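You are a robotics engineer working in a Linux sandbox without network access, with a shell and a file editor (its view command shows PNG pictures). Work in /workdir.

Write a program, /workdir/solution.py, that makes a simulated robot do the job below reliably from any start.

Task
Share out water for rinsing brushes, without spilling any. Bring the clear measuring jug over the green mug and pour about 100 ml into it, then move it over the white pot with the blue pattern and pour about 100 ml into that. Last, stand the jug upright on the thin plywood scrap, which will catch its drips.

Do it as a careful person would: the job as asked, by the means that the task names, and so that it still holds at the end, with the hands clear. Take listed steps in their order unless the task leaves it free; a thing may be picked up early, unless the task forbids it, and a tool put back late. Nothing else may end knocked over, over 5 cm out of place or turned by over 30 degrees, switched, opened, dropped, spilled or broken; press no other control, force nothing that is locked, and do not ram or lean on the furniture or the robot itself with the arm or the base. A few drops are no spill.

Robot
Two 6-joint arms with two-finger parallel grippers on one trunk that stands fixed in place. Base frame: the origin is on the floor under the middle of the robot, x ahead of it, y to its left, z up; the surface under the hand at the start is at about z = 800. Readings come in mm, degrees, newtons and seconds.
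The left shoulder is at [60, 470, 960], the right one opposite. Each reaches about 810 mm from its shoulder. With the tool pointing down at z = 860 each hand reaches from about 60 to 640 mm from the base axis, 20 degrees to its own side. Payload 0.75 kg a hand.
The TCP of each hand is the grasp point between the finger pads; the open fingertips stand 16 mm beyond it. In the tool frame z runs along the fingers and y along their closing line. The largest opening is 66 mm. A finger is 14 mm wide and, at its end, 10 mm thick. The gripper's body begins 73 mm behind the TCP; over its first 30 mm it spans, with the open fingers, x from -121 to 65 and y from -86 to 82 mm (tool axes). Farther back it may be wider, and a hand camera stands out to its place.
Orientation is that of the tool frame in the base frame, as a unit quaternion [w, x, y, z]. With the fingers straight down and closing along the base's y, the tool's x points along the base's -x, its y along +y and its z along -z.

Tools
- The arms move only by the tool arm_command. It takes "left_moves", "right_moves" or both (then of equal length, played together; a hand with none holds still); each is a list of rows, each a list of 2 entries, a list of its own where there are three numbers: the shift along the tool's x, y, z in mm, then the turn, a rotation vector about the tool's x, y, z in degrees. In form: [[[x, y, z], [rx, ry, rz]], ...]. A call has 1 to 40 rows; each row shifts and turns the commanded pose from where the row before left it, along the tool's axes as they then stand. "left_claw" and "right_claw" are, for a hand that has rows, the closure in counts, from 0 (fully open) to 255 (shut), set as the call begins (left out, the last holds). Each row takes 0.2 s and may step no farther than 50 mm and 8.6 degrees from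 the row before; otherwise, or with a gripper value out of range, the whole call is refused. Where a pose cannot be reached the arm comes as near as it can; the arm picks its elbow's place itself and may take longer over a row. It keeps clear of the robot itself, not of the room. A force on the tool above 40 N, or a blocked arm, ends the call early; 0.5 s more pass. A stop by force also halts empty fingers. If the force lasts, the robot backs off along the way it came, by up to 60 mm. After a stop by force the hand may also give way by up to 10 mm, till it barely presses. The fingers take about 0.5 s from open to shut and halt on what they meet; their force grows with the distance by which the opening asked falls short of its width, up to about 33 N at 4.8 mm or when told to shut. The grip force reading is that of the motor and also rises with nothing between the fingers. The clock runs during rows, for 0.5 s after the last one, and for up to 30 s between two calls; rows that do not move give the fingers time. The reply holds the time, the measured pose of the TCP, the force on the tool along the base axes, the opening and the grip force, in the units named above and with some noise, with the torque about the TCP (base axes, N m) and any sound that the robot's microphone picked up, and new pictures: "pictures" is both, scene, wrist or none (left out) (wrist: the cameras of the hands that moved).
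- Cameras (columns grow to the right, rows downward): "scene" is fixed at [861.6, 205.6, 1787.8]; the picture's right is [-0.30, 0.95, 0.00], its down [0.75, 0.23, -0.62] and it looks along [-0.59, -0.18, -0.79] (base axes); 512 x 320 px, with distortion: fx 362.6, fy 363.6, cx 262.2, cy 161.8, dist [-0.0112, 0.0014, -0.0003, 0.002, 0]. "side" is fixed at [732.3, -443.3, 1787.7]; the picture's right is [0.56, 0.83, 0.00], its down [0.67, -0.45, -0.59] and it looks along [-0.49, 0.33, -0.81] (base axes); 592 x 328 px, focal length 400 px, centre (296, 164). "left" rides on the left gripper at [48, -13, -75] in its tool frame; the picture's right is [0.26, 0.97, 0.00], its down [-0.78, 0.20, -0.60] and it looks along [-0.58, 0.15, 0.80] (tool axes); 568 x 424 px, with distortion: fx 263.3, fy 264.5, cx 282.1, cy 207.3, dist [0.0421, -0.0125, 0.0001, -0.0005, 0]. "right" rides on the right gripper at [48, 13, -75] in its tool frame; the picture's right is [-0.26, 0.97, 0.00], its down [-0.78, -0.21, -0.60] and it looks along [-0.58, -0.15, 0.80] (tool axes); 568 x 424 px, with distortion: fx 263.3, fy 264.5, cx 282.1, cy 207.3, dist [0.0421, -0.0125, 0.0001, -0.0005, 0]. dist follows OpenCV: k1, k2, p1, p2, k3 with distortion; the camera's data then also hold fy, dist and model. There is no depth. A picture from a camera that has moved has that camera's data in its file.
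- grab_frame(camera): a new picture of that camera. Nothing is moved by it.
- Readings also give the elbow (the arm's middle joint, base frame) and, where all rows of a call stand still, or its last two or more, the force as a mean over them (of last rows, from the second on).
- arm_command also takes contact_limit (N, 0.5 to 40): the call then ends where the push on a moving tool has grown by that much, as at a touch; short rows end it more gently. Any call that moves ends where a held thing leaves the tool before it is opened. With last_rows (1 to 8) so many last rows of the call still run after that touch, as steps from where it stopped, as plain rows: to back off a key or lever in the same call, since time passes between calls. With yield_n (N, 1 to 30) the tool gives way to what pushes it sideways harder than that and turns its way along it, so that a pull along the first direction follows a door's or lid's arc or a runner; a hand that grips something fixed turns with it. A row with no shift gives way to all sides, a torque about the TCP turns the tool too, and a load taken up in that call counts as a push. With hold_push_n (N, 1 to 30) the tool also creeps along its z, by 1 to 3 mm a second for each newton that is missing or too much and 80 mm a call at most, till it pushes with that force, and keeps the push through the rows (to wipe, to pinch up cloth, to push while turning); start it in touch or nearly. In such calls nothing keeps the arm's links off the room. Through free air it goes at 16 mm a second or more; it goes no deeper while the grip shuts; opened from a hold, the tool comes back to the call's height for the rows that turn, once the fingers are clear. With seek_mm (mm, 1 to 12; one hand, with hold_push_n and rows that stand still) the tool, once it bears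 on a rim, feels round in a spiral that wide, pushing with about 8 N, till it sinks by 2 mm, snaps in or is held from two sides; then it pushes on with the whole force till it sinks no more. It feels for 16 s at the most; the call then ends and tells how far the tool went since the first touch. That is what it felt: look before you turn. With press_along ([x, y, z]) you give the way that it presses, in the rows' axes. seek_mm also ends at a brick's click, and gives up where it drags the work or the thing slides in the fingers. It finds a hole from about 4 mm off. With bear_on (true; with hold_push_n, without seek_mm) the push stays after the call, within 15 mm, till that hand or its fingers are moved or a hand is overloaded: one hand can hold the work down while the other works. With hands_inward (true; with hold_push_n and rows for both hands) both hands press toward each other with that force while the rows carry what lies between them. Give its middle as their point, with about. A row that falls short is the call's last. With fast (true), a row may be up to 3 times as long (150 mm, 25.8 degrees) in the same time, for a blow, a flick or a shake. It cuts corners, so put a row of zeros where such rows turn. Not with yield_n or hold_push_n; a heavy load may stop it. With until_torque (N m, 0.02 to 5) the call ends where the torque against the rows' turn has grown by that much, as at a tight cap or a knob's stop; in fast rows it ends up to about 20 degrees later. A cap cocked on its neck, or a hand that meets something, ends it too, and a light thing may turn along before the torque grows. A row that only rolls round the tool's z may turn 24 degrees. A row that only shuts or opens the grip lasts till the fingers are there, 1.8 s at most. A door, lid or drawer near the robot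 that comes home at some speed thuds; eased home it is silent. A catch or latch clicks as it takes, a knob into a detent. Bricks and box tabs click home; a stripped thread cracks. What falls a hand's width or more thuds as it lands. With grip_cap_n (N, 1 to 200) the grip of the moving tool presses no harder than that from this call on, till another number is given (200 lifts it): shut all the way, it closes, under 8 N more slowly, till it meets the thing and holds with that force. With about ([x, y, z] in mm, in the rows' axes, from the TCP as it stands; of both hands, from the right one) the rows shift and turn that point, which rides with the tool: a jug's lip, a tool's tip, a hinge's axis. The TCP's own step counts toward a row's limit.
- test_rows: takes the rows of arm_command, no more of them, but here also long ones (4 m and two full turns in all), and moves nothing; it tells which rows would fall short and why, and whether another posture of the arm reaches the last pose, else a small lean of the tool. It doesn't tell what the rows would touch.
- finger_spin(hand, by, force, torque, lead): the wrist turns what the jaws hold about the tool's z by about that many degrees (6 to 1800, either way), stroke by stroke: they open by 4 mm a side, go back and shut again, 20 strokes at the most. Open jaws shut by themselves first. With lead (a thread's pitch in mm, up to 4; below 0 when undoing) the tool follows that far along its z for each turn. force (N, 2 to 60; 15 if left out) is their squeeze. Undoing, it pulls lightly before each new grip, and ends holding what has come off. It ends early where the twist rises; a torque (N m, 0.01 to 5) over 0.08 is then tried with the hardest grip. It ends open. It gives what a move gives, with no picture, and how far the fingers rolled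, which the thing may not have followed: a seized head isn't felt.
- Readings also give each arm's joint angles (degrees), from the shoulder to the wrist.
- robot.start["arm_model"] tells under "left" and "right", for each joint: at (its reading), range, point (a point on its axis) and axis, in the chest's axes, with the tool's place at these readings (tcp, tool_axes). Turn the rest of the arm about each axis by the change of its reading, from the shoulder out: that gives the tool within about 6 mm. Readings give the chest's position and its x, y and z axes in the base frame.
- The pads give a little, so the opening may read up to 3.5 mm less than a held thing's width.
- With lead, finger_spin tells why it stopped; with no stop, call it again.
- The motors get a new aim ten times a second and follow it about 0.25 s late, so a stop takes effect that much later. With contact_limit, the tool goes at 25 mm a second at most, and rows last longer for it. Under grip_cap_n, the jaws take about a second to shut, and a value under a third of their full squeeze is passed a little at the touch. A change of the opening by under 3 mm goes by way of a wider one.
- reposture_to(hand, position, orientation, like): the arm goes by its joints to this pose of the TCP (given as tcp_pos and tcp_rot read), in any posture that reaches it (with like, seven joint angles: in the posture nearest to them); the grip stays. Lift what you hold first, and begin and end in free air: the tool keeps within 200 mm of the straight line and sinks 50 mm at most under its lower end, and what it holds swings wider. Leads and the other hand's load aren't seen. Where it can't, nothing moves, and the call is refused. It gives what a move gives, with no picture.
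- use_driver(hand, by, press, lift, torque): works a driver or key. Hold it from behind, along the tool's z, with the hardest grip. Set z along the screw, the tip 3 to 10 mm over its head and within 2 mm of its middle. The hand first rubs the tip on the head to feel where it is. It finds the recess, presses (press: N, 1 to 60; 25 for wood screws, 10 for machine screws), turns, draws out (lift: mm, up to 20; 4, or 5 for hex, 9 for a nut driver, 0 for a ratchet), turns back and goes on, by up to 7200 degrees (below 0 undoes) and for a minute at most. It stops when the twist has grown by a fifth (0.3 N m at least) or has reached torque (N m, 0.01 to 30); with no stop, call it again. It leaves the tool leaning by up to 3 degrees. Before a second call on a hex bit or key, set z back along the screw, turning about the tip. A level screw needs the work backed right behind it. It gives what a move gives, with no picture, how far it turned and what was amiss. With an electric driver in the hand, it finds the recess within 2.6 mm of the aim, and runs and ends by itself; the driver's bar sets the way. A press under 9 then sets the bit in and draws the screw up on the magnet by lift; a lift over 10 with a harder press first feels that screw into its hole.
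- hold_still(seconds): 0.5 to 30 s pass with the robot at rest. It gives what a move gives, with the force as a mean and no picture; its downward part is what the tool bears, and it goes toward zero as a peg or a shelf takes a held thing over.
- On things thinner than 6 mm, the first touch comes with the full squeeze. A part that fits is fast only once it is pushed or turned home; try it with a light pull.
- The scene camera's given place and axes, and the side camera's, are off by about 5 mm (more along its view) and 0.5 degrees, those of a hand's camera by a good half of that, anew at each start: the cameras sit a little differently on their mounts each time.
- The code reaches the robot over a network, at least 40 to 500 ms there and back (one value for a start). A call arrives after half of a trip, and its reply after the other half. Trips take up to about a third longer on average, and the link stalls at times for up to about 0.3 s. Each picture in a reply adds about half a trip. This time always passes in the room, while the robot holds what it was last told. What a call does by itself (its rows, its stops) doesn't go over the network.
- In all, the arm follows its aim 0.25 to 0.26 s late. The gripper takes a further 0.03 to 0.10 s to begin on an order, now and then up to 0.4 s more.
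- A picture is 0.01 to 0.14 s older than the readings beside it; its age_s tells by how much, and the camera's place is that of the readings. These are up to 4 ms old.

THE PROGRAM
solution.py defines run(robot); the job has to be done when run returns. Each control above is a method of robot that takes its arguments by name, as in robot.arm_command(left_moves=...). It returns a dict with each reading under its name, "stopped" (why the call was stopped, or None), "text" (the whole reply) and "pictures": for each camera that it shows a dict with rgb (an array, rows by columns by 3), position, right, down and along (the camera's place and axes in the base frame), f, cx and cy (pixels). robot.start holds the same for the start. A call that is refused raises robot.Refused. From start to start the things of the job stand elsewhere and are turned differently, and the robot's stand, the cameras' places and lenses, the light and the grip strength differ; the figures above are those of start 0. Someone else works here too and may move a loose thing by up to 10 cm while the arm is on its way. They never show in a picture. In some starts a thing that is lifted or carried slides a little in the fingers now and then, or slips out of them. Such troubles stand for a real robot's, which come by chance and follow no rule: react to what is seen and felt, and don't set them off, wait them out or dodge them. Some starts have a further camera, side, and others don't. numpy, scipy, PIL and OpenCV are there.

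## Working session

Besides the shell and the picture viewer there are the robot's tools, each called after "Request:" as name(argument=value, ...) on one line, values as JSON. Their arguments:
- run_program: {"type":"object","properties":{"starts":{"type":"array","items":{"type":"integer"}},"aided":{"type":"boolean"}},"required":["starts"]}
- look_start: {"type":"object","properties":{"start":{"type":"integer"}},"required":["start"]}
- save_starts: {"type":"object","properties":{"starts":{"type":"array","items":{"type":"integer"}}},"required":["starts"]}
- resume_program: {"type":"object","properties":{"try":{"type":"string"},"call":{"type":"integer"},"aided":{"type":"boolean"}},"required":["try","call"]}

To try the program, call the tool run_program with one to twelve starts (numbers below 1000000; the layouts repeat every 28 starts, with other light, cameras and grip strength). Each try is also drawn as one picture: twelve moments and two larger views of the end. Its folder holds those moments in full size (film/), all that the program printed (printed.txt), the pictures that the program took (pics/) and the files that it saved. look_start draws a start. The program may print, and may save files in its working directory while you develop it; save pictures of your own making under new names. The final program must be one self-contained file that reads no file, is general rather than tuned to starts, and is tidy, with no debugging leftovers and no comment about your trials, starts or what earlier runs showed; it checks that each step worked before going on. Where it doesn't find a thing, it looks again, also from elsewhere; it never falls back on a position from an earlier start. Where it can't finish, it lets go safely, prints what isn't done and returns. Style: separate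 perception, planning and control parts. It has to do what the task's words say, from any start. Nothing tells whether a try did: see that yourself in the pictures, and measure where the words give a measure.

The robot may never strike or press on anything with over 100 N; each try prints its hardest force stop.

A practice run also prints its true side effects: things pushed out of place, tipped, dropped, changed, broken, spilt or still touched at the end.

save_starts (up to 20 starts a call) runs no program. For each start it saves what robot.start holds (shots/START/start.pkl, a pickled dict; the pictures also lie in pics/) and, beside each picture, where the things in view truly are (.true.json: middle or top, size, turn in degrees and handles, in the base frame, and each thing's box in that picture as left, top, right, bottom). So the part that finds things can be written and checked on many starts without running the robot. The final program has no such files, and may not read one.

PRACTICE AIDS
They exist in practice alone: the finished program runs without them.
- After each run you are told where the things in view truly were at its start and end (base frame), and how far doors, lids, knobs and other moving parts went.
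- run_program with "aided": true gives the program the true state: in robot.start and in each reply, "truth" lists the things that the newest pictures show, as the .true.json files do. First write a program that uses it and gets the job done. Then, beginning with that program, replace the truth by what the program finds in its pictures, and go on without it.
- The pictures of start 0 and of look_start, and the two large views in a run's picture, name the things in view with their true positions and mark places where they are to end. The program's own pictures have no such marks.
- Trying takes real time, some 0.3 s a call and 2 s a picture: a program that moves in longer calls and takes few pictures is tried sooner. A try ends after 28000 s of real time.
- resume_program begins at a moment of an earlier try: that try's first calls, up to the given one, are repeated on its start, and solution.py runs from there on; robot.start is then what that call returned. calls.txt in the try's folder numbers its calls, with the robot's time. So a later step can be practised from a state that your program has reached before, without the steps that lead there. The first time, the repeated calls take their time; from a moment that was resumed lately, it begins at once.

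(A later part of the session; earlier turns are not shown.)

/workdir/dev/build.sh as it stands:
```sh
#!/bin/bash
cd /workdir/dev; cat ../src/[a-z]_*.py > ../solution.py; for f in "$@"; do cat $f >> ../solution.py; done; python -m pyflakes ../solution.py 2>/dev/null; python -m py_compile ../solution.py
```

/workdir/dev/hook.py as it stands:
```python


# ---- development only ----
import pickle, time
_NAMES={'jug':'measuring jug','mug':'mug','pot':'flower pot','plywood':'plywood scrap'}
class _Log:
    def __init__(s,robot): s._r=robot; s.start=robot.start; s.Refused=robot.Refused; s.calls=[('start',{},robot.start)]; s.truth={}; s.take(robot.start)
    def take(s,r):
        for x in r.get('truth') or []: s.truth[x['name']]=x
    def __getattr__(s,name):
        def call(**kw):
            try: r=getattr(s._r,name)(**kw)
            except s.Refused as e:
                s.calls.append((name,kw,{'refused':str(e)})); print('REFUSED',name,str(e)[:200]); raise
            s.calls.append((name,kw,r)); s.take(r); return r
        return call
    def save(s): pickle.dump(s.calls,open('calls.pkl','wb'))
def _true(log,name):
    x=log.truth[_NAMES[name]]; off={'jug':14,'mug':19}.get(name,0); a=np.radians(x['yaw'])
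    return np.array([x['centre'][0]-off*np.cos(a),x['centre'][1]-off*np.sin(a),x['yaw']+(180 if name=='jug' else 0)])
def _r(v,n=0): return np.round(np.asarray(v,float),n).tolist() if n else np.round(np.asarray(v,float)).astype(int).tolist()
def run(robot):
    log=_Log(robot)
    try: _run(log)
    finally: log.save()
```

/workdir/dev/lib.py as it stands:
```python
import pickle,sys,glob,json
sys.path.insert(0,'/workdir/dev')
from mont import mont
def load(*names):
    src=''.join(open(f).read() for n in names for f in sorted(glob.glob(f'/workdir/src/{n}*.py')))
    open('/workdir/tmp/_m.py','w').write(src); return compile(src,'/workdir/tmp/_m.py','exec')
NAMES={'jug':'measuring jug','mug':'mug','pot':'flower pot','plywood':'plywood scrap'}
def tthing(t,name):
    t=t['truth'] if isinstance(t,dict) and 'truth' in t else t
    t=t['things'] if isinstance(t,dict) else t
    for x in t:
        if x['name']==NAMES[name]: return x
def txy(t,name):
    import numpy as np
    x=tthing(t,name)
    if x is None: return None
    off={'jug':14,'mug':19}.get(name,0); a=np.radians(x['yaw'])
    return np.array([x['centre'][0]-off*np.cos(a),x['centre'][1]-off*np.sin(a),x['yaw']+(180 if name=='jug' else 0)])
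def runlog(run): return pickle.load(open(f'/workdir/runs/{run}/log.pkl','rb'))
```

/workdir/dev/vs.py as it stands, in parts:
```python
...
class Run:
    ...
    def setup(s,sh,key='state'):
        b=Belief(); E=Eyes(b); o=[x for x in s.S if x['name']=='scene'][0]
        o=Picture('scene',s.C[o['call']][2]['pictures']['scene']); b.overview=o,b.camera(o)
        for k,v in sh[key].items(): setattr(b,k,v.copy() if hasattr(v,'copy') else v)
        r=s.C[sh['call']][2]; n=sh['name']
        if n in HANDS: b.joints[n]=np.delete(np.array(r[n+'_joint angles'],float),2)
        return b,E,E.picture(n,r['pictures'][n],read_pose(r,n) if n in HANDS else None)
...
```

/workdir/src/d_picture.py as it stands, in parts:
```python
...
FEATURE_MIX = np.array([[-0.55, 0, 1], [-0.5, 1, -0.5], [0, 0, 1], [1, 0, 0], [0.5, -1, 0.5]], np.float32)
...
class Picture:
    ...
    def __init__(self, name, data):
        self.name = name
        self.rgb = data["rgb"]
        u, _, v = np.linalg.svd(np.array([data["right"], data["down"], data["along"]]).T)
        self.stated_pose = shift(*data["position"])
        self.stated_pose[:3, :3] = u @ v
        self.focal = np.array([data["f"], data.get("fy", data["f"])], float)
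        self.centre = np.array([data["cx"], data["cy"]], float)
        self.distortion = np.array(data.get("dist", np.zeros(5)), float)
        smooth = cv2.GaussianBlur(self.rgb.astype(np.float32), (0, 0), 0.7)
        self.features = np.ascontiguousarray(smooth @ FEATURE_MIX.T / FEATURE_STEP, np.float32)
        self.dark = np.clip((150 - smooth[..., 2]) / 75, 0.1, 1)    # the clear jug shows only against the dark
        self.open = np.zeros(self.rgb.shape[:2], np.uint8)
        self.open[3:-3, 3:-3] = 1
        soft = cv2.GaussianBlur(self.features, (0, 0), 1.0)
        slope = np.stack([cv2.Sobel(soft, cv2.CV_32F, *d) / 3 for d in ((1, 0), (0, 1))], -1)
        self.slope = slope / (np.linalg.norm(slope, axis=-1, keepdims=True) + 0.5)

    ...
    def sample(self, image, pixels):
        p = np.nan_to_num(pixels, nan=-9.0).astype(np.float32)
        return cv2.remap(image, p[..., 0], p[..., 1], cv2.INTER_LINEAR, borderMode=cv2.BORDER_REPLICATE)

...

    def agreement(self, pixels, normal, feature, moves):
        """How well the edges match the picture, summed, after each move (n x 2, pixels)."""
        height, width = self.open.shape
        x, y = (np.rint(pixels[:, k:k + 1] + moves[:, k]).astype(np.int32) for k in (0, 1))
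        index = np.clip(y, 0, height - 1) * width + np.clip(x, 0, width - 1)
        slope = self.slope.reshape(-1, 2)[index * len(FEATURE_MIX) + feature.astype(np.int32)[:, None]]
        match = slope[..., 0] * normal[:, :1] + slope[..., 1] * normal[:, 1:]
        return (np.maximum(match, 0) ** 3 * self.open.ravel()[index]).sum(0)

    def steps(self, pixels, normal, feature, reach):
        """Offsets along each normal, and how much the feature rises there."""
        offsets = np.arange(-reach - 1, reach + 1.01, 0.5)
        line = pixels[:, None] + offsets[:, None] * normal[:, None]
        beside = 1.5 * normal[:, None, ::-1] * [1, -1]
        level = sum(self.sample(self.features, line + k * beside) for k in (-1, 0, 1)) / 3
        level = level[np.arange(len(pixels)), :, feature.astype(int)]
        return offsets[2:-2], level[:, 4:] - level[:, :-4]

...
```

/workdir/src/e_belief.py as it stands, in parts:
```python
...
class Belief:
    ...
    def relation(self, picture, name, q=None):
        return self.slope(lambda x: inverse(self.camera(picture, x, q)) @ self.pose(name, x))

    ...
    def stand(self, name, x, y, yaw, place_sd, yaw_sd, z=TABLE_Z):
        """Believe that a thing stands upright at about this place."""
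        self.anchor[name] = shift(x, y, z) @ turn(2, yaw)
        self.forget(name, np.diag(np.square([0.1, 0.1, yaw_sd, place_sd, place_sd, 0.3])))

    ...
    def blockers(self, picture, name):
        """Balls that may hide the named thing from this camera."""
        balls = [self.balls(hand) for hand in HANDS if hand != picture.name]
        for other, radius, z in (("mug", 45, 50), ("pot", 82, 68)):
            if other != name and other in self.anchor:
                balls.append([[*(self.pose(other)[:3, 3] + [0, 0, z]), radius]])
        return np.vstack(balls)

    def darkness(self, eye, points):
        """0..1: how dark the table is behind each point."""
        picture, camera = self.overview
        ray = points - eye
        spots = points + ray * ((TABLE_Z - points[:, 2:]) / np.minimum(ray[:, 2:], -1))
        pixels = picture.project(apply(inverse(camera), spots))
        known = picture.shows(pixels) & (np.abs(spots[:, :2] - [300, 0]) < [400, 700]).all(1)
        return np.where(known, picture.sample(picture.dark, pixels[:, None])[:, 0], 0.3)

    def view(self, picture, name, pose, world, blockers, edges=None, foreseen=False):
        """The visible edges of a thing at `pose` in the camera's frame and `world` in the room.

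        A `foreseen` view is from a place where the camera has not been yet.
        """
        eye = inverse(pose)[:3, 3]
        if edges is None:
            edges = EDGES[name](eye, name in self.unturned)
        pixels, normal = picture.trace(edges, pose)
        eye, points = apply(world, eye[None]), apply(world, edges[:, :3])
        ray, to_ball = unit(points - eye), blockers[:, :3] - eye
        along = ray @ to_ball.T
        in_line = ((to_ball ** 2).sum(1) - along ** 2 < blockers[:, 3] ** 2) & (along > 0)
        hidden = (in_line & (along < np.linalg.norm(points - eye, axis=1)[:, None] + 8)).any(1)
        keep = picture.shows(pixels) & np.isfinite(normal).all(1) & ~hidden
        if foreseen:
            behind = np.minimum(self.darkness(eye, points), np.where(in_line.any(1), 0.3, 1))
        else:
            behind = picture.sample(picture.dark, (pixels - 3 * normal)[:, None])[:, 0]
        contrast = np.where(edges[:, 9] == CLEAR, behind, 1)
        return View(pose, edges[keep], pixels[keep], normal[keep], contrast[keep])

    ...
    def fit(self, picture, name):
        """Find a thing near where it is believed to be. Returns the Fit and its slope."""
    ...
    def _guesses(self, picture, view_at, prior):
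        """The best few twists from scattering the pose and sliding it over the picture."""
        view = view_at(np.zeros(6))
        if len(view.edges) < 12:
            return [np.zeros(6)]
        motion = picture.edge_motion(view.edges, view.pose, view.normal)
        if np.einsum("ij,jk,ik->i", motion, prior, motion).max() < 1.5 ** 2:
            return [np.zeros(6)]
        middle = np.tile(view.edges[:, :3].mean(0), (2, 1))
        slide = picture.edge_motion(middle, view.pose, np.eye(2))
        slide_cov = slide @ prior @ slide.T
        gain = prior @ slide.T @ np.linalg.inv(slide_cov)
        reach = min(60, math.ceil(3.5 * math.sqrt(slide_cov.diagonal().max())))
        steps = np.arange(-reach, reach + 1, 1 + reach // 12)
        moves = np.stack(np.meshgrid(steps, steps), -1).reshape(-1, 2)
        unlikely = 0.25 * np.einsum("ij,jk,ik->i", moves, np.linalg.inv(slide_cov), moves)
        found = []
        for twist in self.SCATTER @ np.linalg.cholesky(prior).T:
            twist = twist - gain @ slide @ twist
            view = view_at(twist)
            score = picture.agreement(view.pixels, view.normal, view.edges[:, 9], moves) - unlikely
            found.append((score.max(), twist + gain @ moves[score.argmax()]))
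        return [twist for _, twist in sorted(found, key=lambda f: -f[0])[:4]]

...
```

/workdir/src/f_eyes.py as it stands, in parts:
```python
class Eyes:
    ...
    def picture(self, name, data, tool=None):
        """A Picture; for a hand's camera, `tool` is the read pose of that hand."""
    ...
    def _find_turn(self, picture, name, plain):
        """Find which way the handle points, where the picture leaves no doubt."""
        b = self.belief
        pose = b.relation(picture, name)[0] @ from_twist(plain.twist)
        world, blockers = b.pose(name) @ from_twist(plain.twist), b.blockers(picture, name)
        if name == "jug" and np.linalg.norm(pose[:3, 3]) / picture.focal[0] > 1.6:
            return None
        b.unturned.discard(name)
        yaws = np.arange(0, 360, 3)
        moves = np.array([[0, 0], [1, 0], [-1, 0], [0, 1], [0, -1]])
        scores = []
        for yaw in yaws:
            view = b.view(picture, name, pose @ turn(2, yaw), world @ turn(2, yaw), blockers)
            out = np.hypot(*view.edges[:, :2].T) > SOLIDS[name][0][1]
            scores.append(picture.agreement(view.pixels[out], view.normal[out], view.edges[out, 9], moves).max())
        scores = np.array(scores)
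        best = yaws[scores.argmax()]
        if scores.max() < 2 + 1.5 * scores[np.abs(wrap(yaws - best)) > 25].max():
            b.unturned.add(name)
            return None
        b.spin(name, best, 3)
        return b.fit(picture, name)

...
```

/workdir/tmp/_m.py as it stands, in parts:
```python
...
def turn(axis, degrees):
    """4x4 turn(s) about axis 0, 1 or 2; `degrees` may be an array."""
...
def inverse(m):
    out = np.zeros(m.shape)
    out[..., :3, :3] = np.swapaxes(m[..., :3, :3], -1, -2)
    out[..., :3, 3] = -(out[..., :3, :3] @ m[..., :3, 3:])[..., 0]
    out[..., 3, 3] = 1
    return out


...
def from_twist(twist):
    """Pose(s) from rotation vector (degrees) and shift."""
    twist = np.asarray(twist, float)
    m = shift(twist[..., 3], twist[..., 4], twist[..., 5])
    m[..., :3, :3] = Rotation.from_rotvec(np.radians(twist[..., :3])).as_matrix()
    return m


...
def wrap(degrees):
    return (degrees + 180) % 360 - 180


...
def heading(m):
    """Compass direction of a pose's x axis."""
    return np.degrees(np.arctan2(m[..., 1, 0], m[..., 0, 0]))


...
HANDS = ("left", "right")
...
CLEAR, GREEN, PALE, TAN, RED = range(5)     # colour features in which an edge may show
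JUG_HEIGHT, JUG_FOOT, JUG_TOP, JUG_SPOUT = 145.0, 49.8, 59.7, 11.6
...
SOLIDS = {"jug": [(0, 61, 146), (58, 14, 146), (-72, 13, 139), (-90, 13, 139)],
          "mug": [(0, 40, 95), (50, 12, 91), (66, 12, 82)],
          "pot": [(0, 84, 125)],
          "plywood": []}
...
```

View /workdir/tmp/a.png

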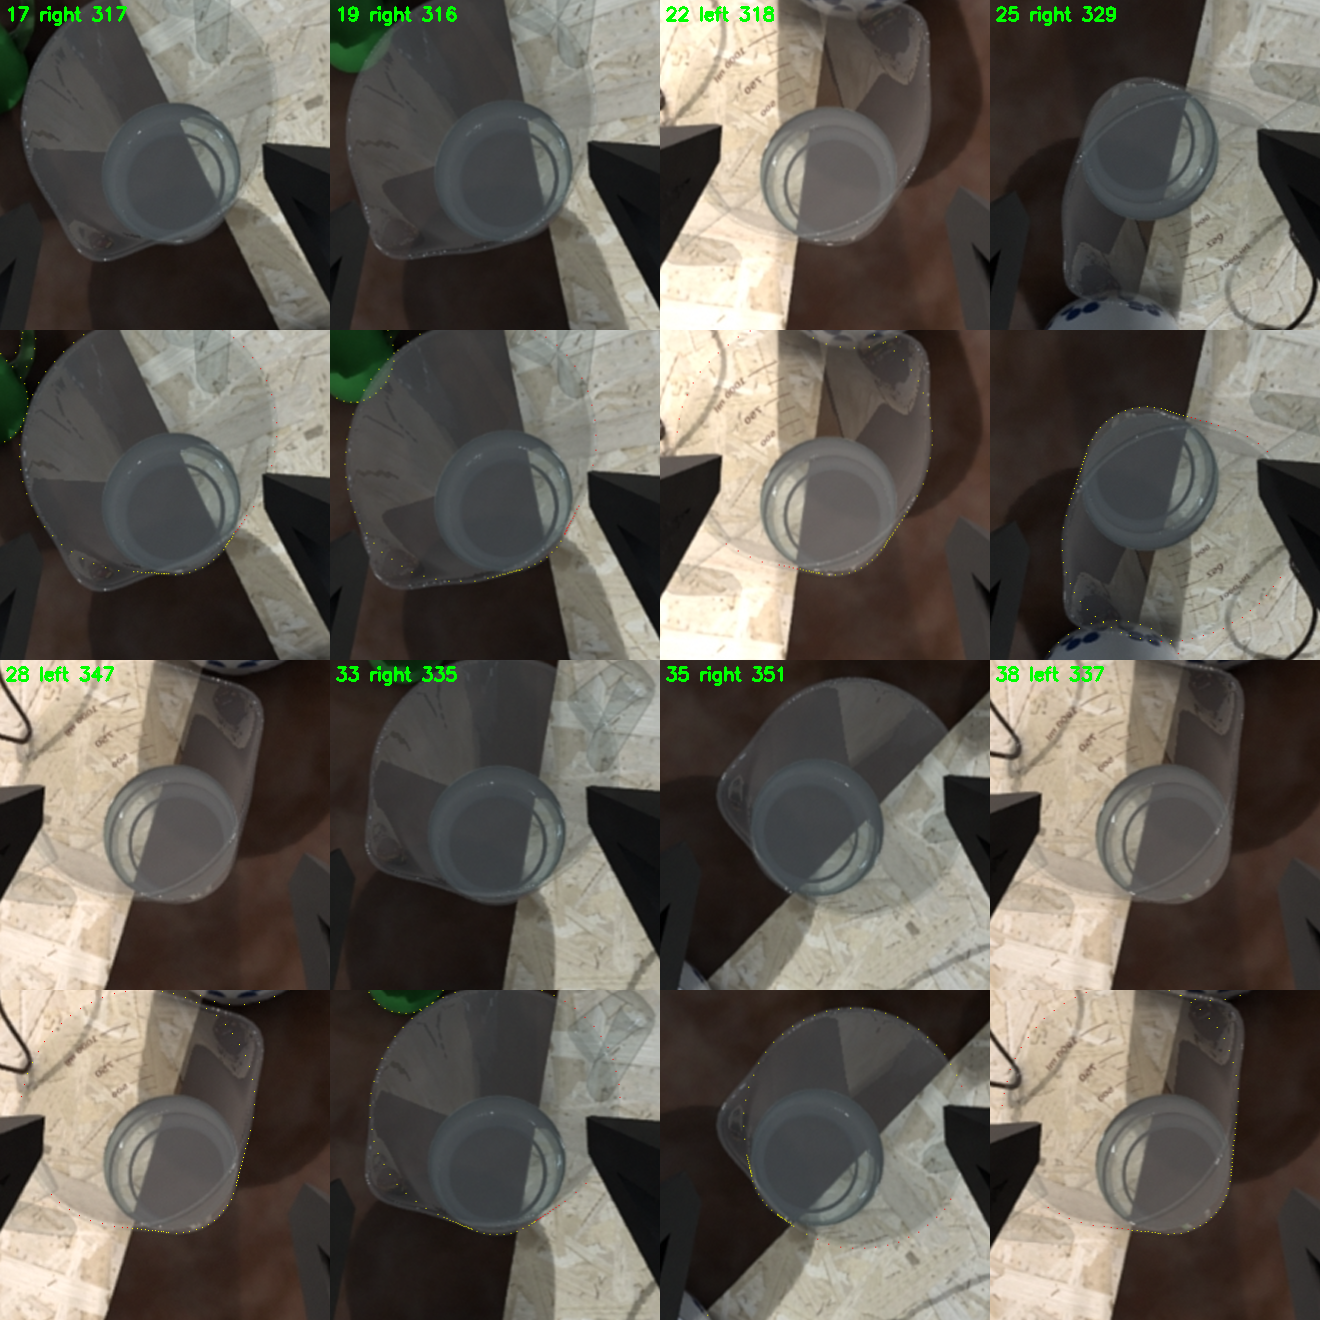

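```bash
cd /workdir; python - <<'EOF'
p='src/e_belief.py'; s=open(p).read()
old="""        if foreseen:
            behind = np.minimum(self.darkness(eye, points), np.where(in_line.any(1), 0.3, 1))
"""
new="""        if foreseen:
            behind = np.minimum(self.darkness(eye, points), np.where(in_line.any(1), 0.3, 1))
"""
p='src/d_picture.py'; s=open(p).read()
old=s[s.index("    def agreement("):s.index("    def steps(")]
new='''    def agreement(self, view, moves):
        """How well (0..1) each edge point matches the picture after each move (n x 2, pixels)."""
        height, width = self.open.shape
        x, y = (np.rint(view.pixels[:, k:k + 1] + moves[:, k]).astype(np.int32) for k in (0, 1))
        index = np.clip(y, 0, height - 1) * width + np.clip(x, 0, width - 1)
        slope = self.slope.reshape(-1, 2)[index * len(FEATURE_MIX) + view.edges[:, 9:].astype(np.int32)]
        match = slope[..., 0] * view.normal[:, :1] + slope[..., 1] * view.normal[:, 1:]
        return np.maximum(match, 0) ** 3 * self.open.ravel()[index]

    def darkness(self, pixels):
        """0..1: how dark it is at each pixel. The clear jug shows only against the dark."""
        height, width = self.open.shape
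        p = np.clip(np.nan_to_num(pixels), 0, [width - 1, height - 1]).round().astype(int)
        return np.clip((150 - self.blue[p[:, 1], p[:, 0]]) / 75, 0.1, 1)

'''
s=s.replace(old,new)
s=s.replace("        self.dark = np.clip((150 - smooth[..., 2]) / 75, 0.1, 1)    # the clear jug shows only against the dark\n","        self.blue = smooth[..., 2]\n")
open(p,'w').write(s)
p='src/e_belief.py'; s=open(p).read()
s=s.replace("picture.sample(picture.dark, pixels[:, None])[:, 0]","picture.darkness(pixels)").replace("picture.sample(picture.dark, (pixels - 3 * normal)[:, None])[:, 0]","picture.darkness(pixels - 3 * normal)")
s=s.replace("score = picture.agreement(view.pixels, view.normal, view.edges[:, 9], moves) - unlikely","score = picture.agreement(view, moves).sum(0) - unlikely")
s=s.replace('''            score = picture.agreement(view.pixels, view.normal, view.edges[:, 9],
                                      np.nan_to_num(spots[1:] - spots[0], nan=999))
''','''            score = picture.agreement(view, np.nan_to_num(spots[1:] - spots[0], nan=999)).sum(0)
''')
open(p,'w').write(s)
p='src/f_eyes.py'; s=open(p).read()
s=s.replace("scores.append(picture.agreement(view.pixels[out], view.normal[out], view.edges[out, 9], moves).max())","scores.append((out @ picture.agreement(view, moves)).max())")
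open(p,'w').write(s)
EOF
cd dev; cat > r4.py <<'EOF'
# turn finding: collect cases, then compare scores
from vs import *
import os
cases=[]
for run in sorted(glob.glob('/workdir/runs/0[12]*')):
    run=run.split('/')[-1]
    if int(run[:3])<17 or not os.path.exists(f'/workdir/runs/{run}/shots.pkl'): continue
    R=Run(run); T=[c[2]['truth'] for c in R.C if c[2].get('truth')]
    if not T: continue
    for sh in R.S:
        if sh['kind']!='obs' or sh['name'] not in HANDS or sh['state']['holder'] or 'jug' not in sh['seen']: continue
        t=txy(R.C[sh['call']][2],'jug')
        if t is None: continue
        b,E,p=R.setup(sh,'after')
        if np.linalg.norm(b.pose('jug')[:2,3]-t[:2])>20: continue
        b.stand('jug',*b.pose('jug')[:2,3],0,4,5,b.pose('jug')[2,3]); b.unturned.add('jug')
        plain=b.fit(p,'jug')[0]
        if plain.expected<18 or plain.share<.5: continue
        pose=b.relation(p,'jug')[0]@from_twist(plain.twist); world=b.pose('jug')@from_twist(plain.twist); bl=b.blockers(p,'jug')
        if np.linalg.norm(pose[:3,3])/p.focal[0]>1.6: continue
        b.unturned.discard('jug'); yaws=np.arange(0,360,3); moves=np.array([[0,0],[1,0],[-1,0],[0,1],[0,-1]]); data=[]
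        for y in yaws:
            v=b.view(p,'jug',pose@turn(2,y),world@turn(2,y),bl); data.append((v.edges[:,[0,1,2,9]].astype(np.float32),v.contrast.astype(np.float32),p.agreement(v,moves).astype(np.float32)))
        eye=inverse(pose)[:3,3]
        cases.append((run,sh['call'],(t[2]-heading(world))%360,np.degrees(np.arctan2(eye[2]-80,np.hypot(*eye[:2]))),np.linalg.norm(eye),data))
pickle.dump(cases,open('/workdir/tmp/turn.pkl','wb')); print(len(cases))
EOF
time python r4.py; cat > r5.py <<'EOF'
import pickle,numpy as np
C=pickle.load(open('/workdir/tmp/turn.pkl','rb')); yaws=np.arange(0,360,3); wrap=lambda d:(d+180)%360-180
def old(e,c,a): return ((np.hypot(e[:,0],e[:,1])>61)@a).max()
def mk(base,red=1,hand=1,pw=1,each=False):
    def f(e,c,a):
        w=c**pw*np.where(e[:,3]==4,red,np.where(e[:,0]<-61,hand,1))
        return (w@(a.max(1)-base)) if each else (w@(a-base)).max()
    return f
def mk2(base,red,sp,each=False):
    def f(e,c,a):
        w=c*np.where(e[:,3]==4,red,np.where(e[:,0]<-61,1,np.where(e[:,2]>144,sp,0)))
        return (w@(a.max(1)-base)) if each else (w@(a-base)).max()
    return f
for name,f in [('old',old),('.15',mk(.15)),('.25',mk(.25)),('.25 nored',mk(.25,0)),('.25 red.3',mk(.25,.3)),('each.3',mk(.3,.3,each=True)),('each.4',mk(.4,.3,each=True)),('rim2',mk2(.2,.3,2)),('rim2e',mk2(.3,.3,2,True)),('rim2e0',mk2(.3,0,2,True)),('rim3e',mk2(.3,.5,3,True))]:
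    out=[]
    for run,call,true,el,d,data in C:
        s=np.array([f(*x) for x in data]); best=yaws[s.argmax()]; sec=s[abs(wrap(yaws-best))>25].max()
        out.append([abs(wrap(best-true))<12,s.max()-(1.5*sec if name=='old' else sec),el,run=='021_start3'])
    o=np.array(out,float); ok=o[:,0]>0; worst=o[~ok,1].max(initial=0)
    print(f'{name:10s} right {ok.sum()}/{len(o)} worst wrong margins {np.sort(o[~ok,1])[::-1][:4].round(1)} right>1.5*worst {(o[ok,1]>1.5*worst).sum()} steep {((o[:,1]>1.5*worst)&ok&(o[:,2]>60)).sum()}/{(o[:,2]>60).sum()} s3 median {np.median(o[(o[:,3]>0)&ok,1]) if ((o[:,3]>0)&ok).any() else 0:.1f} n {((o[:,3]>0)&ok).sum()}/{(o[:,3]>0).sum()}')
EOF
python r5.py
```

```text
128
old        right 92/128 worst wrong margins [2.2 1.2 1.  0.8] right>1.5*worst 50 steep 21/61 s3 median -1.3 n 12/33
.15        right 120/128 worst wrong margins [5.5 2.  1.6 0.7] right>1.5*worst 75 steep 27/61 s3 median 4.1 n 27/33
.25        right 109/128 worst wrong margins [4.9 3.3 3.  2.1] right>1.5*worst 66 steep 29/61 s3 median 5.3 n 20/33
.25 nored  right 118/128 worst wrong margins [4.1 1.1 1.1 0.8] right>1.5*worst 56 steep 28/61 s3 median 3.8 n 32/33
.25 red.3  right 122/128 worst wrong margins [4.6 1.1 0.9 0.7] right>1.5*worst 56 steep 27/61 s3 median 3.3 n 31/33
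each.3     right 120/128 worst wrong margins [4.6 1.3 0.8 0.7] right>1.5*worst 61 steep 29/61 s3 median 3.0 n 29/33
each.4     right 116/128 worst wrong margins [3.1 1.8 1.2 1. ] right>1.5*worst 70 steep 36/61 s3 median 3.0 n 32/33
rim2       right 125/128 worst wrong margins [1.8 0.8 0.5] right>1.5*worst 112 steep 61/61 s3 median 7.5 n 33/33
rim2e      right 122/128 worst wrong margins [1.4 0.8 0.7 0.4] right>1.5*worst 115 steep 60/61 s3 median 6.8 n 33/33
rim2e0     right 116/128 worst wrong margins [2.4 2.3 1.4 1.2] right>1.5*worst 96 steep 58/61 s3 median 8.2 n 33/33
rim3e      right 123/128 worst wrong margins [2.5 1.4 0.8 0.6] right>1.5*worst 110 steep 60/61 s3 median 10.8 n 33/33
real	2m23.397s
user	2m21.710s
sys	0m1.579s
```

```bash
cd /workdir; python - <<'EOF'
p='src/f_eyes.py'; s=open(p).read()
old=s[s.index("            out = np.hypot(*view.edges[:, :2].T)"):s.index("            b.unturned.add(name)\n            return None")]
new='''            marks, rim = view.edges[:, 9] == RED, view.edges[:, 2] == JUG_HEIGHT
            handle = np.hypot(*view.edges[:, :2].T) > SOLIDS[name][0][1]
            weight = view.contrast * np.select([marks, rim, handle], [0.3, 2, 1])
            scores.append((weight @ (picture.agreement(view, moves) - 0.2)).max())
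        scores = np.array(scores)
        best = yaws[scores.argmax()]
        if scores.max() < 3.5 + scores[np.abs(wrap(yaws - best)) > 25].max():
'''
s=s.replace(old,new); open(p,'w').write(s)
EOF
dev/build.sh hook.py y1.py
```

```text
(no output)
```

Request:
run_program(starts=[3,4,7,12,17], aided=true)

```text
start 3: the program ran to its end; ended at 566 s after 201 calls; force stops 0; side effects: none; picture: runs/022_start3/film.png
truly, at the start (base frame, mm): measuring jug middle [515.0, -109.0, 872.0], turned 46.0 degrees; mug middle [411.0, 53.0, 847.0], turned 5.0 degrees; flower pot middle [510.0, -333.0, 863.0], turned 99.0 degrees; plywood scrap middle [431.0, 253.0, 803.0], turned -179.0 degrees
truly, at the end (base frame, mm): measuring jug middle [416.0, 250.0, 878.0], turned -180.0 degrees; mug middle [411.0, 53.0, 847.0], turned 5.0 degrees; flower pot middle [510.0, -333.0, 863.0], turned 99.0 degrees; plywood scrap middle [431.0, 253.0, 803.0], turned -179.0 degrees
truly, parts that move: measuring tape hook slides from 0 (shut) to 50 (open) mm: 50 at the start, 50 to 50 on the way, 50 at the end; measuring tape slides from 0 (shut) to 50 (open) mm: 50 at the start, 44 to 50 on the way, 50 at the end; spray bottle trigger turns from 0 (shut) to 20 (open) degrees: -0 at the start, -0 to -0 on the way, -0 at the end
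The mug has had about 92 ml.
The pot has had about 101 ml.
The jug stands on the plywood.
DBG t 566.1 calls 202 cpu 119

start 4: the program ran to its end; ended at 621 s after 221 calls; force stops 0; side effects: jug is still touched; picture: runs/022_start4/film.png
truly, at the start (base frame, mm): measuring jug middle [452.0, -61.0, 872.0], turned 163.0 degrees; mug middle [435.0, 119.0, 847.0], turned -77.0 degrees; flower pot middle [514.0, -278.0, 863.0], turned -146.0 degrees; plywood scrap middle [386.0, 325.0, 803.0], turned 30.0 degrees
truly, at the end (base frame, mm): measuring jug middle [441.0, 16.0, 908.0], turned 140.0 degrees; mug middle [435.0, 119.0, 847.0], turned -77.0 degrees; flower pot middle [514.0, -278.0, 863.0], turned -146.0 degrees; plywood scrap middle [386.0, 325.0, 803.0], turned 30.0 degrees; measuring tape hook middle [720.0, 41.0, 817.0], slid to 50.0 (shut 0.0, open 50.0); measuring tape middle [745.0, 99.0, 817.0], slid to 50.0 (shut 0.0, open 50.0); measuring tape middle [763.0, 146.0, 817.0], slid to 50.0 (shut 0.0, open 50.0)
truly, parts that move: measuring tape hook slides from 0 (shut) to 50 (open) mm: 50 at the start, 50 to 50 on the way, 50 at the end; measuring tape slides from 0 (shut) to 50 (open) mm: 50 at the start, 44 to 50 on the way, 50 at the end; tape release button slides from 0 (shut) to 3 (open) mm: -0 at the start, -0 to -0 on the way, -0 at the end
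Trying again, because there is no clear way to carry the jug.
Trying again, because there is no clear way to carry the jug.
Trying again, because there is no clear way to carry the jug.
Trying again, because there is no clear way to carry the jug.
Trying again, because there is no clear way to carry the jug.
Trying again, because there is no clear way to carry the jug.
Trying again, because there is no clear way to carry the jug.
Trying again, because there is no clear way to carry the jug.
Trying again, because there is no clear way to carry the jug.
Trying again, because there is no clear way to carry the jug.
Stopping, because there is no clear way to carry the jug.
The mug has had about 103 ml.
The pot has had about 97 ml.
Not done: standing the jug on the plywood; it is still held.
DBG t 619.9 calls 222 cpu 162

start 7: the program ran to its end; ended at 519 s after 176 calls; force stops 0; side effects: none; picture: runs/022_start7/film.png
truly, at the start (base frame, mm): measuring jug middle [336.0, -74.0, 872.0], turned 148.0 degrees; mug middle [364.0, 106.0, 847.0], turned -98.0 degrees; flower pot middle [483.0, -357.0, 863.0], turned 147.0 degrees; plywood scrap middle [398.0, 290.0, 803.0], turned -45.0 degrees
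truly, at the end (base frame, mm): measuring jug middle [414.0, 293.0, 878.0], turned 14.0 degrees; mug middle [364.0, 106.0, 847.0], turned -98.0 degrees; flower pot middle [483.0, -357.0, 863.0], turned 147.0 degrees; plywood scrap middle [398.0, 290.0, 803.0], turned -45.0 degrees
truly, parts that move: measuring tape hook slides from 0 (shut) to 50 (open) mm: 50 at the start, 50 to 50 on the way, 50 at the end; measuring tape slides from 0 (shut) to 50 (open) mm: 50 at the start, 44 to 50 on the way, 50 at the end; spray bottle trigger turns from 0 (shut) to 20 (open) degrees: -0 at the start, -0 to -0 on the way, -0 at the end
The mug has had about 95 ml.
The pot has had about 135 ml.
The jug stands on the plywood.
DBG t 518.9 calls 177 cpu 113

start 12: the program ran to its end; ended at 401 s after 123 calls; force stops 0; side effects: none; picture: runs/022_start12/film.png
truly, at the start (base frame, mm): measuring jug middle [520.0, -97.0, 872.0], turned -98.0 degrees; mug middle [496.0, 90.0, 847.0], turned -109.0 degrees; flower pot middle [469.0, -431.0, 863.0], turned 94.0 degrees; plywood scrap middle [350.0, 146.0, 803.0], turned 85.0 degrees
truly, at the end (base frame, mm): measuring jug middle [352.0, 137.0, 878.0], turned -75.0 degrees; mug middle [496.0, 90.0, 847.0], turned -109.0 degrees; flower pot middle [469.0, -431.0, 863.0], turned 94.0 degrees; plywood scrap middle [350.0, 146.0, 803.0], turned 85.0 degrees
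truly, parts that move: measuring tape slides from 0 (shut) to 50 (open) mm: 50 at the start, 44 to 50 on the way, 50 at the end; measuring tape hook slides from 0 (shut) to 50 (open) mm: 50 at the start, 50 to 50 on the way, 50 at the end
The mug has had about 101 ml.
The pot has had about 97 ml.
The jug stands on the plywood.
DBG t 400.6 calls 124 cpu 101

start 17: the program ran to its end; ended at 387 s after 121 calls; force stops 0; side effects: none; picture: runs/022_start17/film.png
truly, at the start (base frame, mm): measuring jug middle [342.0, -110.0, 872.0], turned 161.0 degrees; mug middle [447.0, 44.0, 847.0], turned 167.0 degrees; flower pot middle [440.0, -403.0, 863.0], turned 9.0 degrees; plywood scrap middle [364.0, 222.0, 803.0], turned -174.0 degrees
truly, at the end (base frame, mm): measuring jug middle [348.0, 219.0, 878.0], turned 179.0 degrees; mug middle [447.0, 44.0, 847.0], turned 167.0 degrees; flower pot middle [440.0, -403.0, 863.0], turned 9.0 degrees; plywood scrap middle [364.0, 222.0, 803.0], turned -174.0 degrees
truly, parts that move: measuring tape hook slides from 0 (shut) to 50 (open) mm: 50 at the start, 50 to 50 on the way, 50 at the end; measuring tape slides from 0 (shut) to 50 (open) mm: 50 at the start, 44 to 50 on the way, 50 at the end; spray bottle trigger turns from 0 (shut) to 20 (open) degrees: -0 at the start, -0 to -0 on the way, -0 at the end
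The mug has had about 100 ml.
The pot has had about 100 ml.
The jug stands on the plywood.
DBG t 387.3 calls 122 cpu 100
```

```bash
cd /workdir; grep -v "obs s" runs/022_start4/trace.txt | cut -c1-190 | awk '$1>=100' | head -120
```

```text
 100 t=  311 next_leg([],[[463.0,-60.5]],rHw-1#held,f) -> Leg(rHw-1#held,[],[463, -60, 800, -60],last=False) [0s]
 100 t=  311 set_down([463, -60, 800, -60]) [4s]
 100 t=  311   carry(a(6, 6)) -> 0 [1s]
 102 t=  323   arrive(mug,a(6, 6)) [3s]
 102 t=  323     post(left,[jug,mug],f,a(6, 6)) -> True [2s]
 103             obs left mug:0.94/96 plywood:0.69/35 jug:0.76/73 lean 0.6 true 1
 108 t=  331   lower([463, -60, 800, -60],mug) [1s]
 109             obs left mug:0.94/96 plywood:0.69/35 jug:0.89/128 lean 0.4 true 0
 113 t=  348     let_go(rHw-1#held) [0s]
 115 t=  353 inspect(jug) -> True [2s]
 115 t=  353   post(right,[jug],f) -> True [1s]
 122           obs right mug:0.82/73 jug:0.81/144
 123 t=  376 next_leg([],[[463.0,-60.5]],None,f) -> Leg(lHw1#7,[],[384, 330, 806, 180],last=True) [1s]
 123 t=  376 pick_up(lHw1#7) [5s] slide=[0, 0, -3, 0, 0, 1] w=9.4
 123 t=  376   sight_jug(lHw1#7) -> True [1s]
 123 t=  376     post(left,[jug],f) -> True [1s]
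 125             obs left pot:0.85/34 jug:0.86/132
 126 t=  394   draw_near(lHw1#7) -> True [2s]
 130             obs left mug:0.89/19 MISSED jug
 135             obs left plywood:1.0/23 jug:0.8/49
 145 t=  430 next_leg([],[[463.0,-60.5]],lHw1#held,f) -> Leg(lHw1#held,[],[384, 330, 806, 180],last=True) [1s]
 145 t=  430 set_down([384, 330, 806, 180]) !! Trouble: there is no clear way to carry the jug [4s]
 145 t=  430   carry(a(6, 6)) !! Trouble: there is no clear way to carry the jug [4s]
 145 t=  430 next_leg([],[[463.0,-60.5]],lHw1#held,f) -> Leg(lHw1#held,[],[384, 330, 806, 180],last=True) [1s]
 145 t=  430 set_down([384, 330, 806, 180]) !! Trouble: there is no clear way to carry the jug [5s]
 145 t=  430   carry(a(6, 6)) !! Trouble: there is no clear way to carry the jug [5s]
 145 t=  430 next_leg([],[[463.0,-60.5]],lHw1#held,f) -> Leg(lHw1#held,[],[384, 330, 806, 180],last=True) [1s]
 145 t=  430 set_down([384, 330, 806, 180]) !! Trouble: there is no clear way to carry the jug [4s]
 145 t=  430   carry(a(6, 6)) !! Trouble: there is no clear way to carry the jug [4s]
 145 t=  430 next_leg([],[[463.0,-60.5]],lHw1#held,f) -> Leg(lHw1#held,[],[450, 5, 800, -45],last=False) [0s]
 145 t=  430 set_down([450, 5, 800, -45]) [9s]
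 145 t=  430   carry(a(6, 6)) -> 0 [0s]
 146 t=  449   arrive(mug,a(6, 6)) [6s]
 146 t=  449     post(right,[jug,mug],f,a(6, 6)) -> True [3s]
 147             obs right jug:0.71/103 MISSED mug lean 0.3 true 0
 152 t=  457   lower([450, 5, 800, -45],mug) [1s]
 153             obs right mug:0.68/75 plywood:0.91/44 jug:0.82/138 lean 0.4 true 0
 157 t=  477     let_go(lHw1#held) [0s]
 159 t=  482 inspect(jug) -> True [2s]
 159 t=  482   post(left,[jug],f) -> True [1s]
 163           obs left mug:0.72/60 jug:0.82/135
 164 t=  496 next_leg([],[[463.0,-60.5]],None,f) -> Leg(lRw1#22-nopour,[],[384, 329, 806, 0],last=True) [1s]
 164 t=  496 pick_up(lRw1#22-nopour) [6s] slide=[-1, 0, -3, 1, -1, 1] w=5.6
 164 t=  496   sight_jug(lRw1#22-nopour) -> True [2s]
 164 t=  496     post(left,[jug],f) -> True [1s]
 165             obs left mug:0.79/43 pot:0.82/44 jug:0.81/167
 166 t=  505   draw_near(lRw1#22-nopour) -> True [4s]
 171             obs left jug:0.6/25
 176             obs left  MISSED jug
 184 t=  539 next_leg([],[[463.0,-60.5],[449.8,5.7]],lRw1#held-nopour,f) -> Leg(lRw1#held-nopour,[],[384, 329, 806, 0],last=True) [0s]
 184 t=  539 set_down([384, 329, 806, 0]) !! Trouble: there is no clear way to carry the jug [0s]
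 184 t=  539   carry([[18, -18, 131, -6, 38, 30]]) !! Trouble: there is no clear way to carry the jug [0s]
 184 t=  539 next_leg([],[[463.0,-60.5],[449.8,5.7]],lRw1#held-nopour,f) -> Leg(lRw1#held-nopour,[],[384, 329, 806, 0],last=True) [0s]
 184 t=  539 set_down([384, 329, 806, 0]) !! Trouble: there is no clear way to carry the jug [0s]
 184 t=  539   carry([[18, -18, 131, -6, 38, 30]]) !! Trouble: there is no clear way to carry the jug [0s]
 184 t=  539 next_leg([],[[463.0,-60.5],[449.8,5.7]],lRw1#held-nopour,f) -> Leg(lRw1#held-nopour,[],[450, 5, 800, -45],last=False) [0s]
 184 t=  539 set_down([450, 5, 800, -45]) [3s]
 184 t=  539   carry([[43, 32, 66, 7, 52, 3]]) -> 0 [0s]
 184 t=  539   arrive(mug,a(4, 6)) [2s]
 184 t=  539     post(right,[jug,mug],f,a(4, 6)) -> True [1s]
 185             obs right mug:0.83/81 plywood:0.71/70 jug:0.85/119 lean 0.8 true 0
 188 t=  549   lower([450, 5, 800, -45],mug) [1s]
 189             obs right mug:0.8/81 plywood:0.71/70 jug:0.82/107 lean 0.8 true 2
 194 t=  563     let_go(lRw1#held-nopour) [0s]
 196 t=  568 inspect(jug) -> True [2s]
 196 t=  568   post(left,[jug],f) -> True [1s]
 201           obs left mug:0.76/54 pot:0.62/34 jug:0.88/156
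 202 t=  584 next_leg([],[[463.0,-60.5],[449.8,5.7]],None,f) -> Leg(lRw1#19-nopour,[],[384, 329, 806, 0],last=True) [1s]
 202 t=  584 pick_up(lRw1#19-nopour) [4s] slide=[-2, 0, 3, 1, -4, 0] w=5.9
 202 t=  584   sight_jug(lRw1#19-nopour) -> True [2s]
 202 t=  584     post(left,[jug],f) -> True [1s]
 204             obs left mug:0.85/53 jug:0.82/131
 205 t=  593   draw_near(lRw1#19-nopour) -> True [2s]
 209             obs left jug:0.94/67
 214             obs left jug:0.89/64
 222 t=  620 next_leg([],[[463.0,-60.5],[449.8,5.7]],lRw1#held-nopour,f) -> Leg(lRw1#held-nopour,[],[384, 329, 806, 0],last=True) [1s]
 222 t=  620 set_down([384, 329, 806, 0]) !! Trouble: there is no clear way to carry the jug [1s]
 222 t=  620   carry([[40, -7, 120, -22, 46, -128]]) !! Trouble: there is no clear way to carry the jug [1s]
 222 t=  620 next_leg([],[[463.0,-60.5],[449.8,5.7]],lRw1#held-nopour,f) -> Leg(lRw1#held-nopour,[],[384, 329, 806, 0],last=True) [1s]
 222 t=  620 set_down([384, 329, 806, 0]) !! Trouble: there is no clear way to carry the jug [1s]
 222 t=  620   carry([[40, -7, 120, -22, 46, -128]]) !! Trouble: there is no clear way to carry the jug [1s]
 222 t=  620 next_leg([],[[463.0,-60.5],[449.8,5.7]],lRw1#held-nopour,f) -> Leg(lRw1#held-nopour,[],[384, 329, 806, 0],last=True) [1s]
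 222 t=  620 set_down([384, 329, 806, 0]) !! Trouble: there is no clear way to carry the jug [1s]
 222 t=  620   carry([[40, -7, 120, -22, 46, -128]]) !! Trouble: there is no clear way to carry the jug [1s]
 222 t=  620 next_leg([],[[463.0,-60.5],[449.8,5.7]],lRw1#held-nopour,f) -> Leg(lRw1#held-nopour,[],[463, -60, 800, -75],last=False) [0s]
 222 t=  620 set_down([463, -60, 800, -75]) !! Trouble: there is no clear way to carry the jug [2s]
 222 t=  620   carry([[54, 44, 43, 13, 63, 155]]) !! Trouble: there is no clear way to carry the jug [2s]
 222 t=  620 next_leg([],[[463.0,-60.5],[449.8,5.7]],lRw1#held-nopour,f) -> Leg(lRw1#held-nopour,[],[463, -60, 800, -75],last=False) [0s]
 222 t=  620 set_down([463, -60, 800, -75]) !! Trouble: there is no clear way to carry the jug [1s]
 222 t=  620   carry([[54, 44, 43, 13, 63, 155]]) !! Trouble: there is no clear way to carry the jug [1s]
 222 t=  620 next_leg([],[[463.0,-60.5],[449.8,5.7]],lRw1#held-nopour,f) -> Leg(lRw1#held-nopour,[],[463, -60, 800, -75],last=False) [0s]
 222 t=  620 set_down([463, -60, 800, -75]) !! Trouble: there is no clear way to carry the jug [1s]
 222 t=  620   carry([[54, 44, 43, 13, 63, 155]]) !! Trouble: there is no clear way to carry the jug [1s]
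 222 t=  620 withdraw() [6s]
 222 t=  620   carry([[40, -7, 120, -22, 46, -128]]) !! Trouble: there is no clear way to carry the jug [1s]
 222 t=  620   carry([[34, 16, 90, -22, 83, -69]]) !! Trouble: there is no clear way to carry the jug [1s]
 222 t=  620   carry([[17, 20, 84, -1, 101, -16]]) !! Trouble: there is no clear way to carry the jug [1s]
 222 t=  620   carry([[4, 1, 110, 26, 84, 42]]) !! Trouble: there is no clear way to carry the jug [1s]
 222 t=  620   carry([[21, -18, 131, 27, 44, 125]]) !! Trouble: there is no clear way to carry the jug [1s]
 222 t=  620   carry([[44, -3, 115, -26, 55, -109]]) !! Trouble: there is no clear way to carry the jug [1s]
 222 t=  620   carry([[22, 19, 85, -5, 100, -25]]) !! Trouble: there is no clear way to carry the jug [1s]
 222 t=  620   carry([[15, 16, 91, 6, 99, -3]]) !! Trouble: there is no clear way to carry the jug [1s]
```

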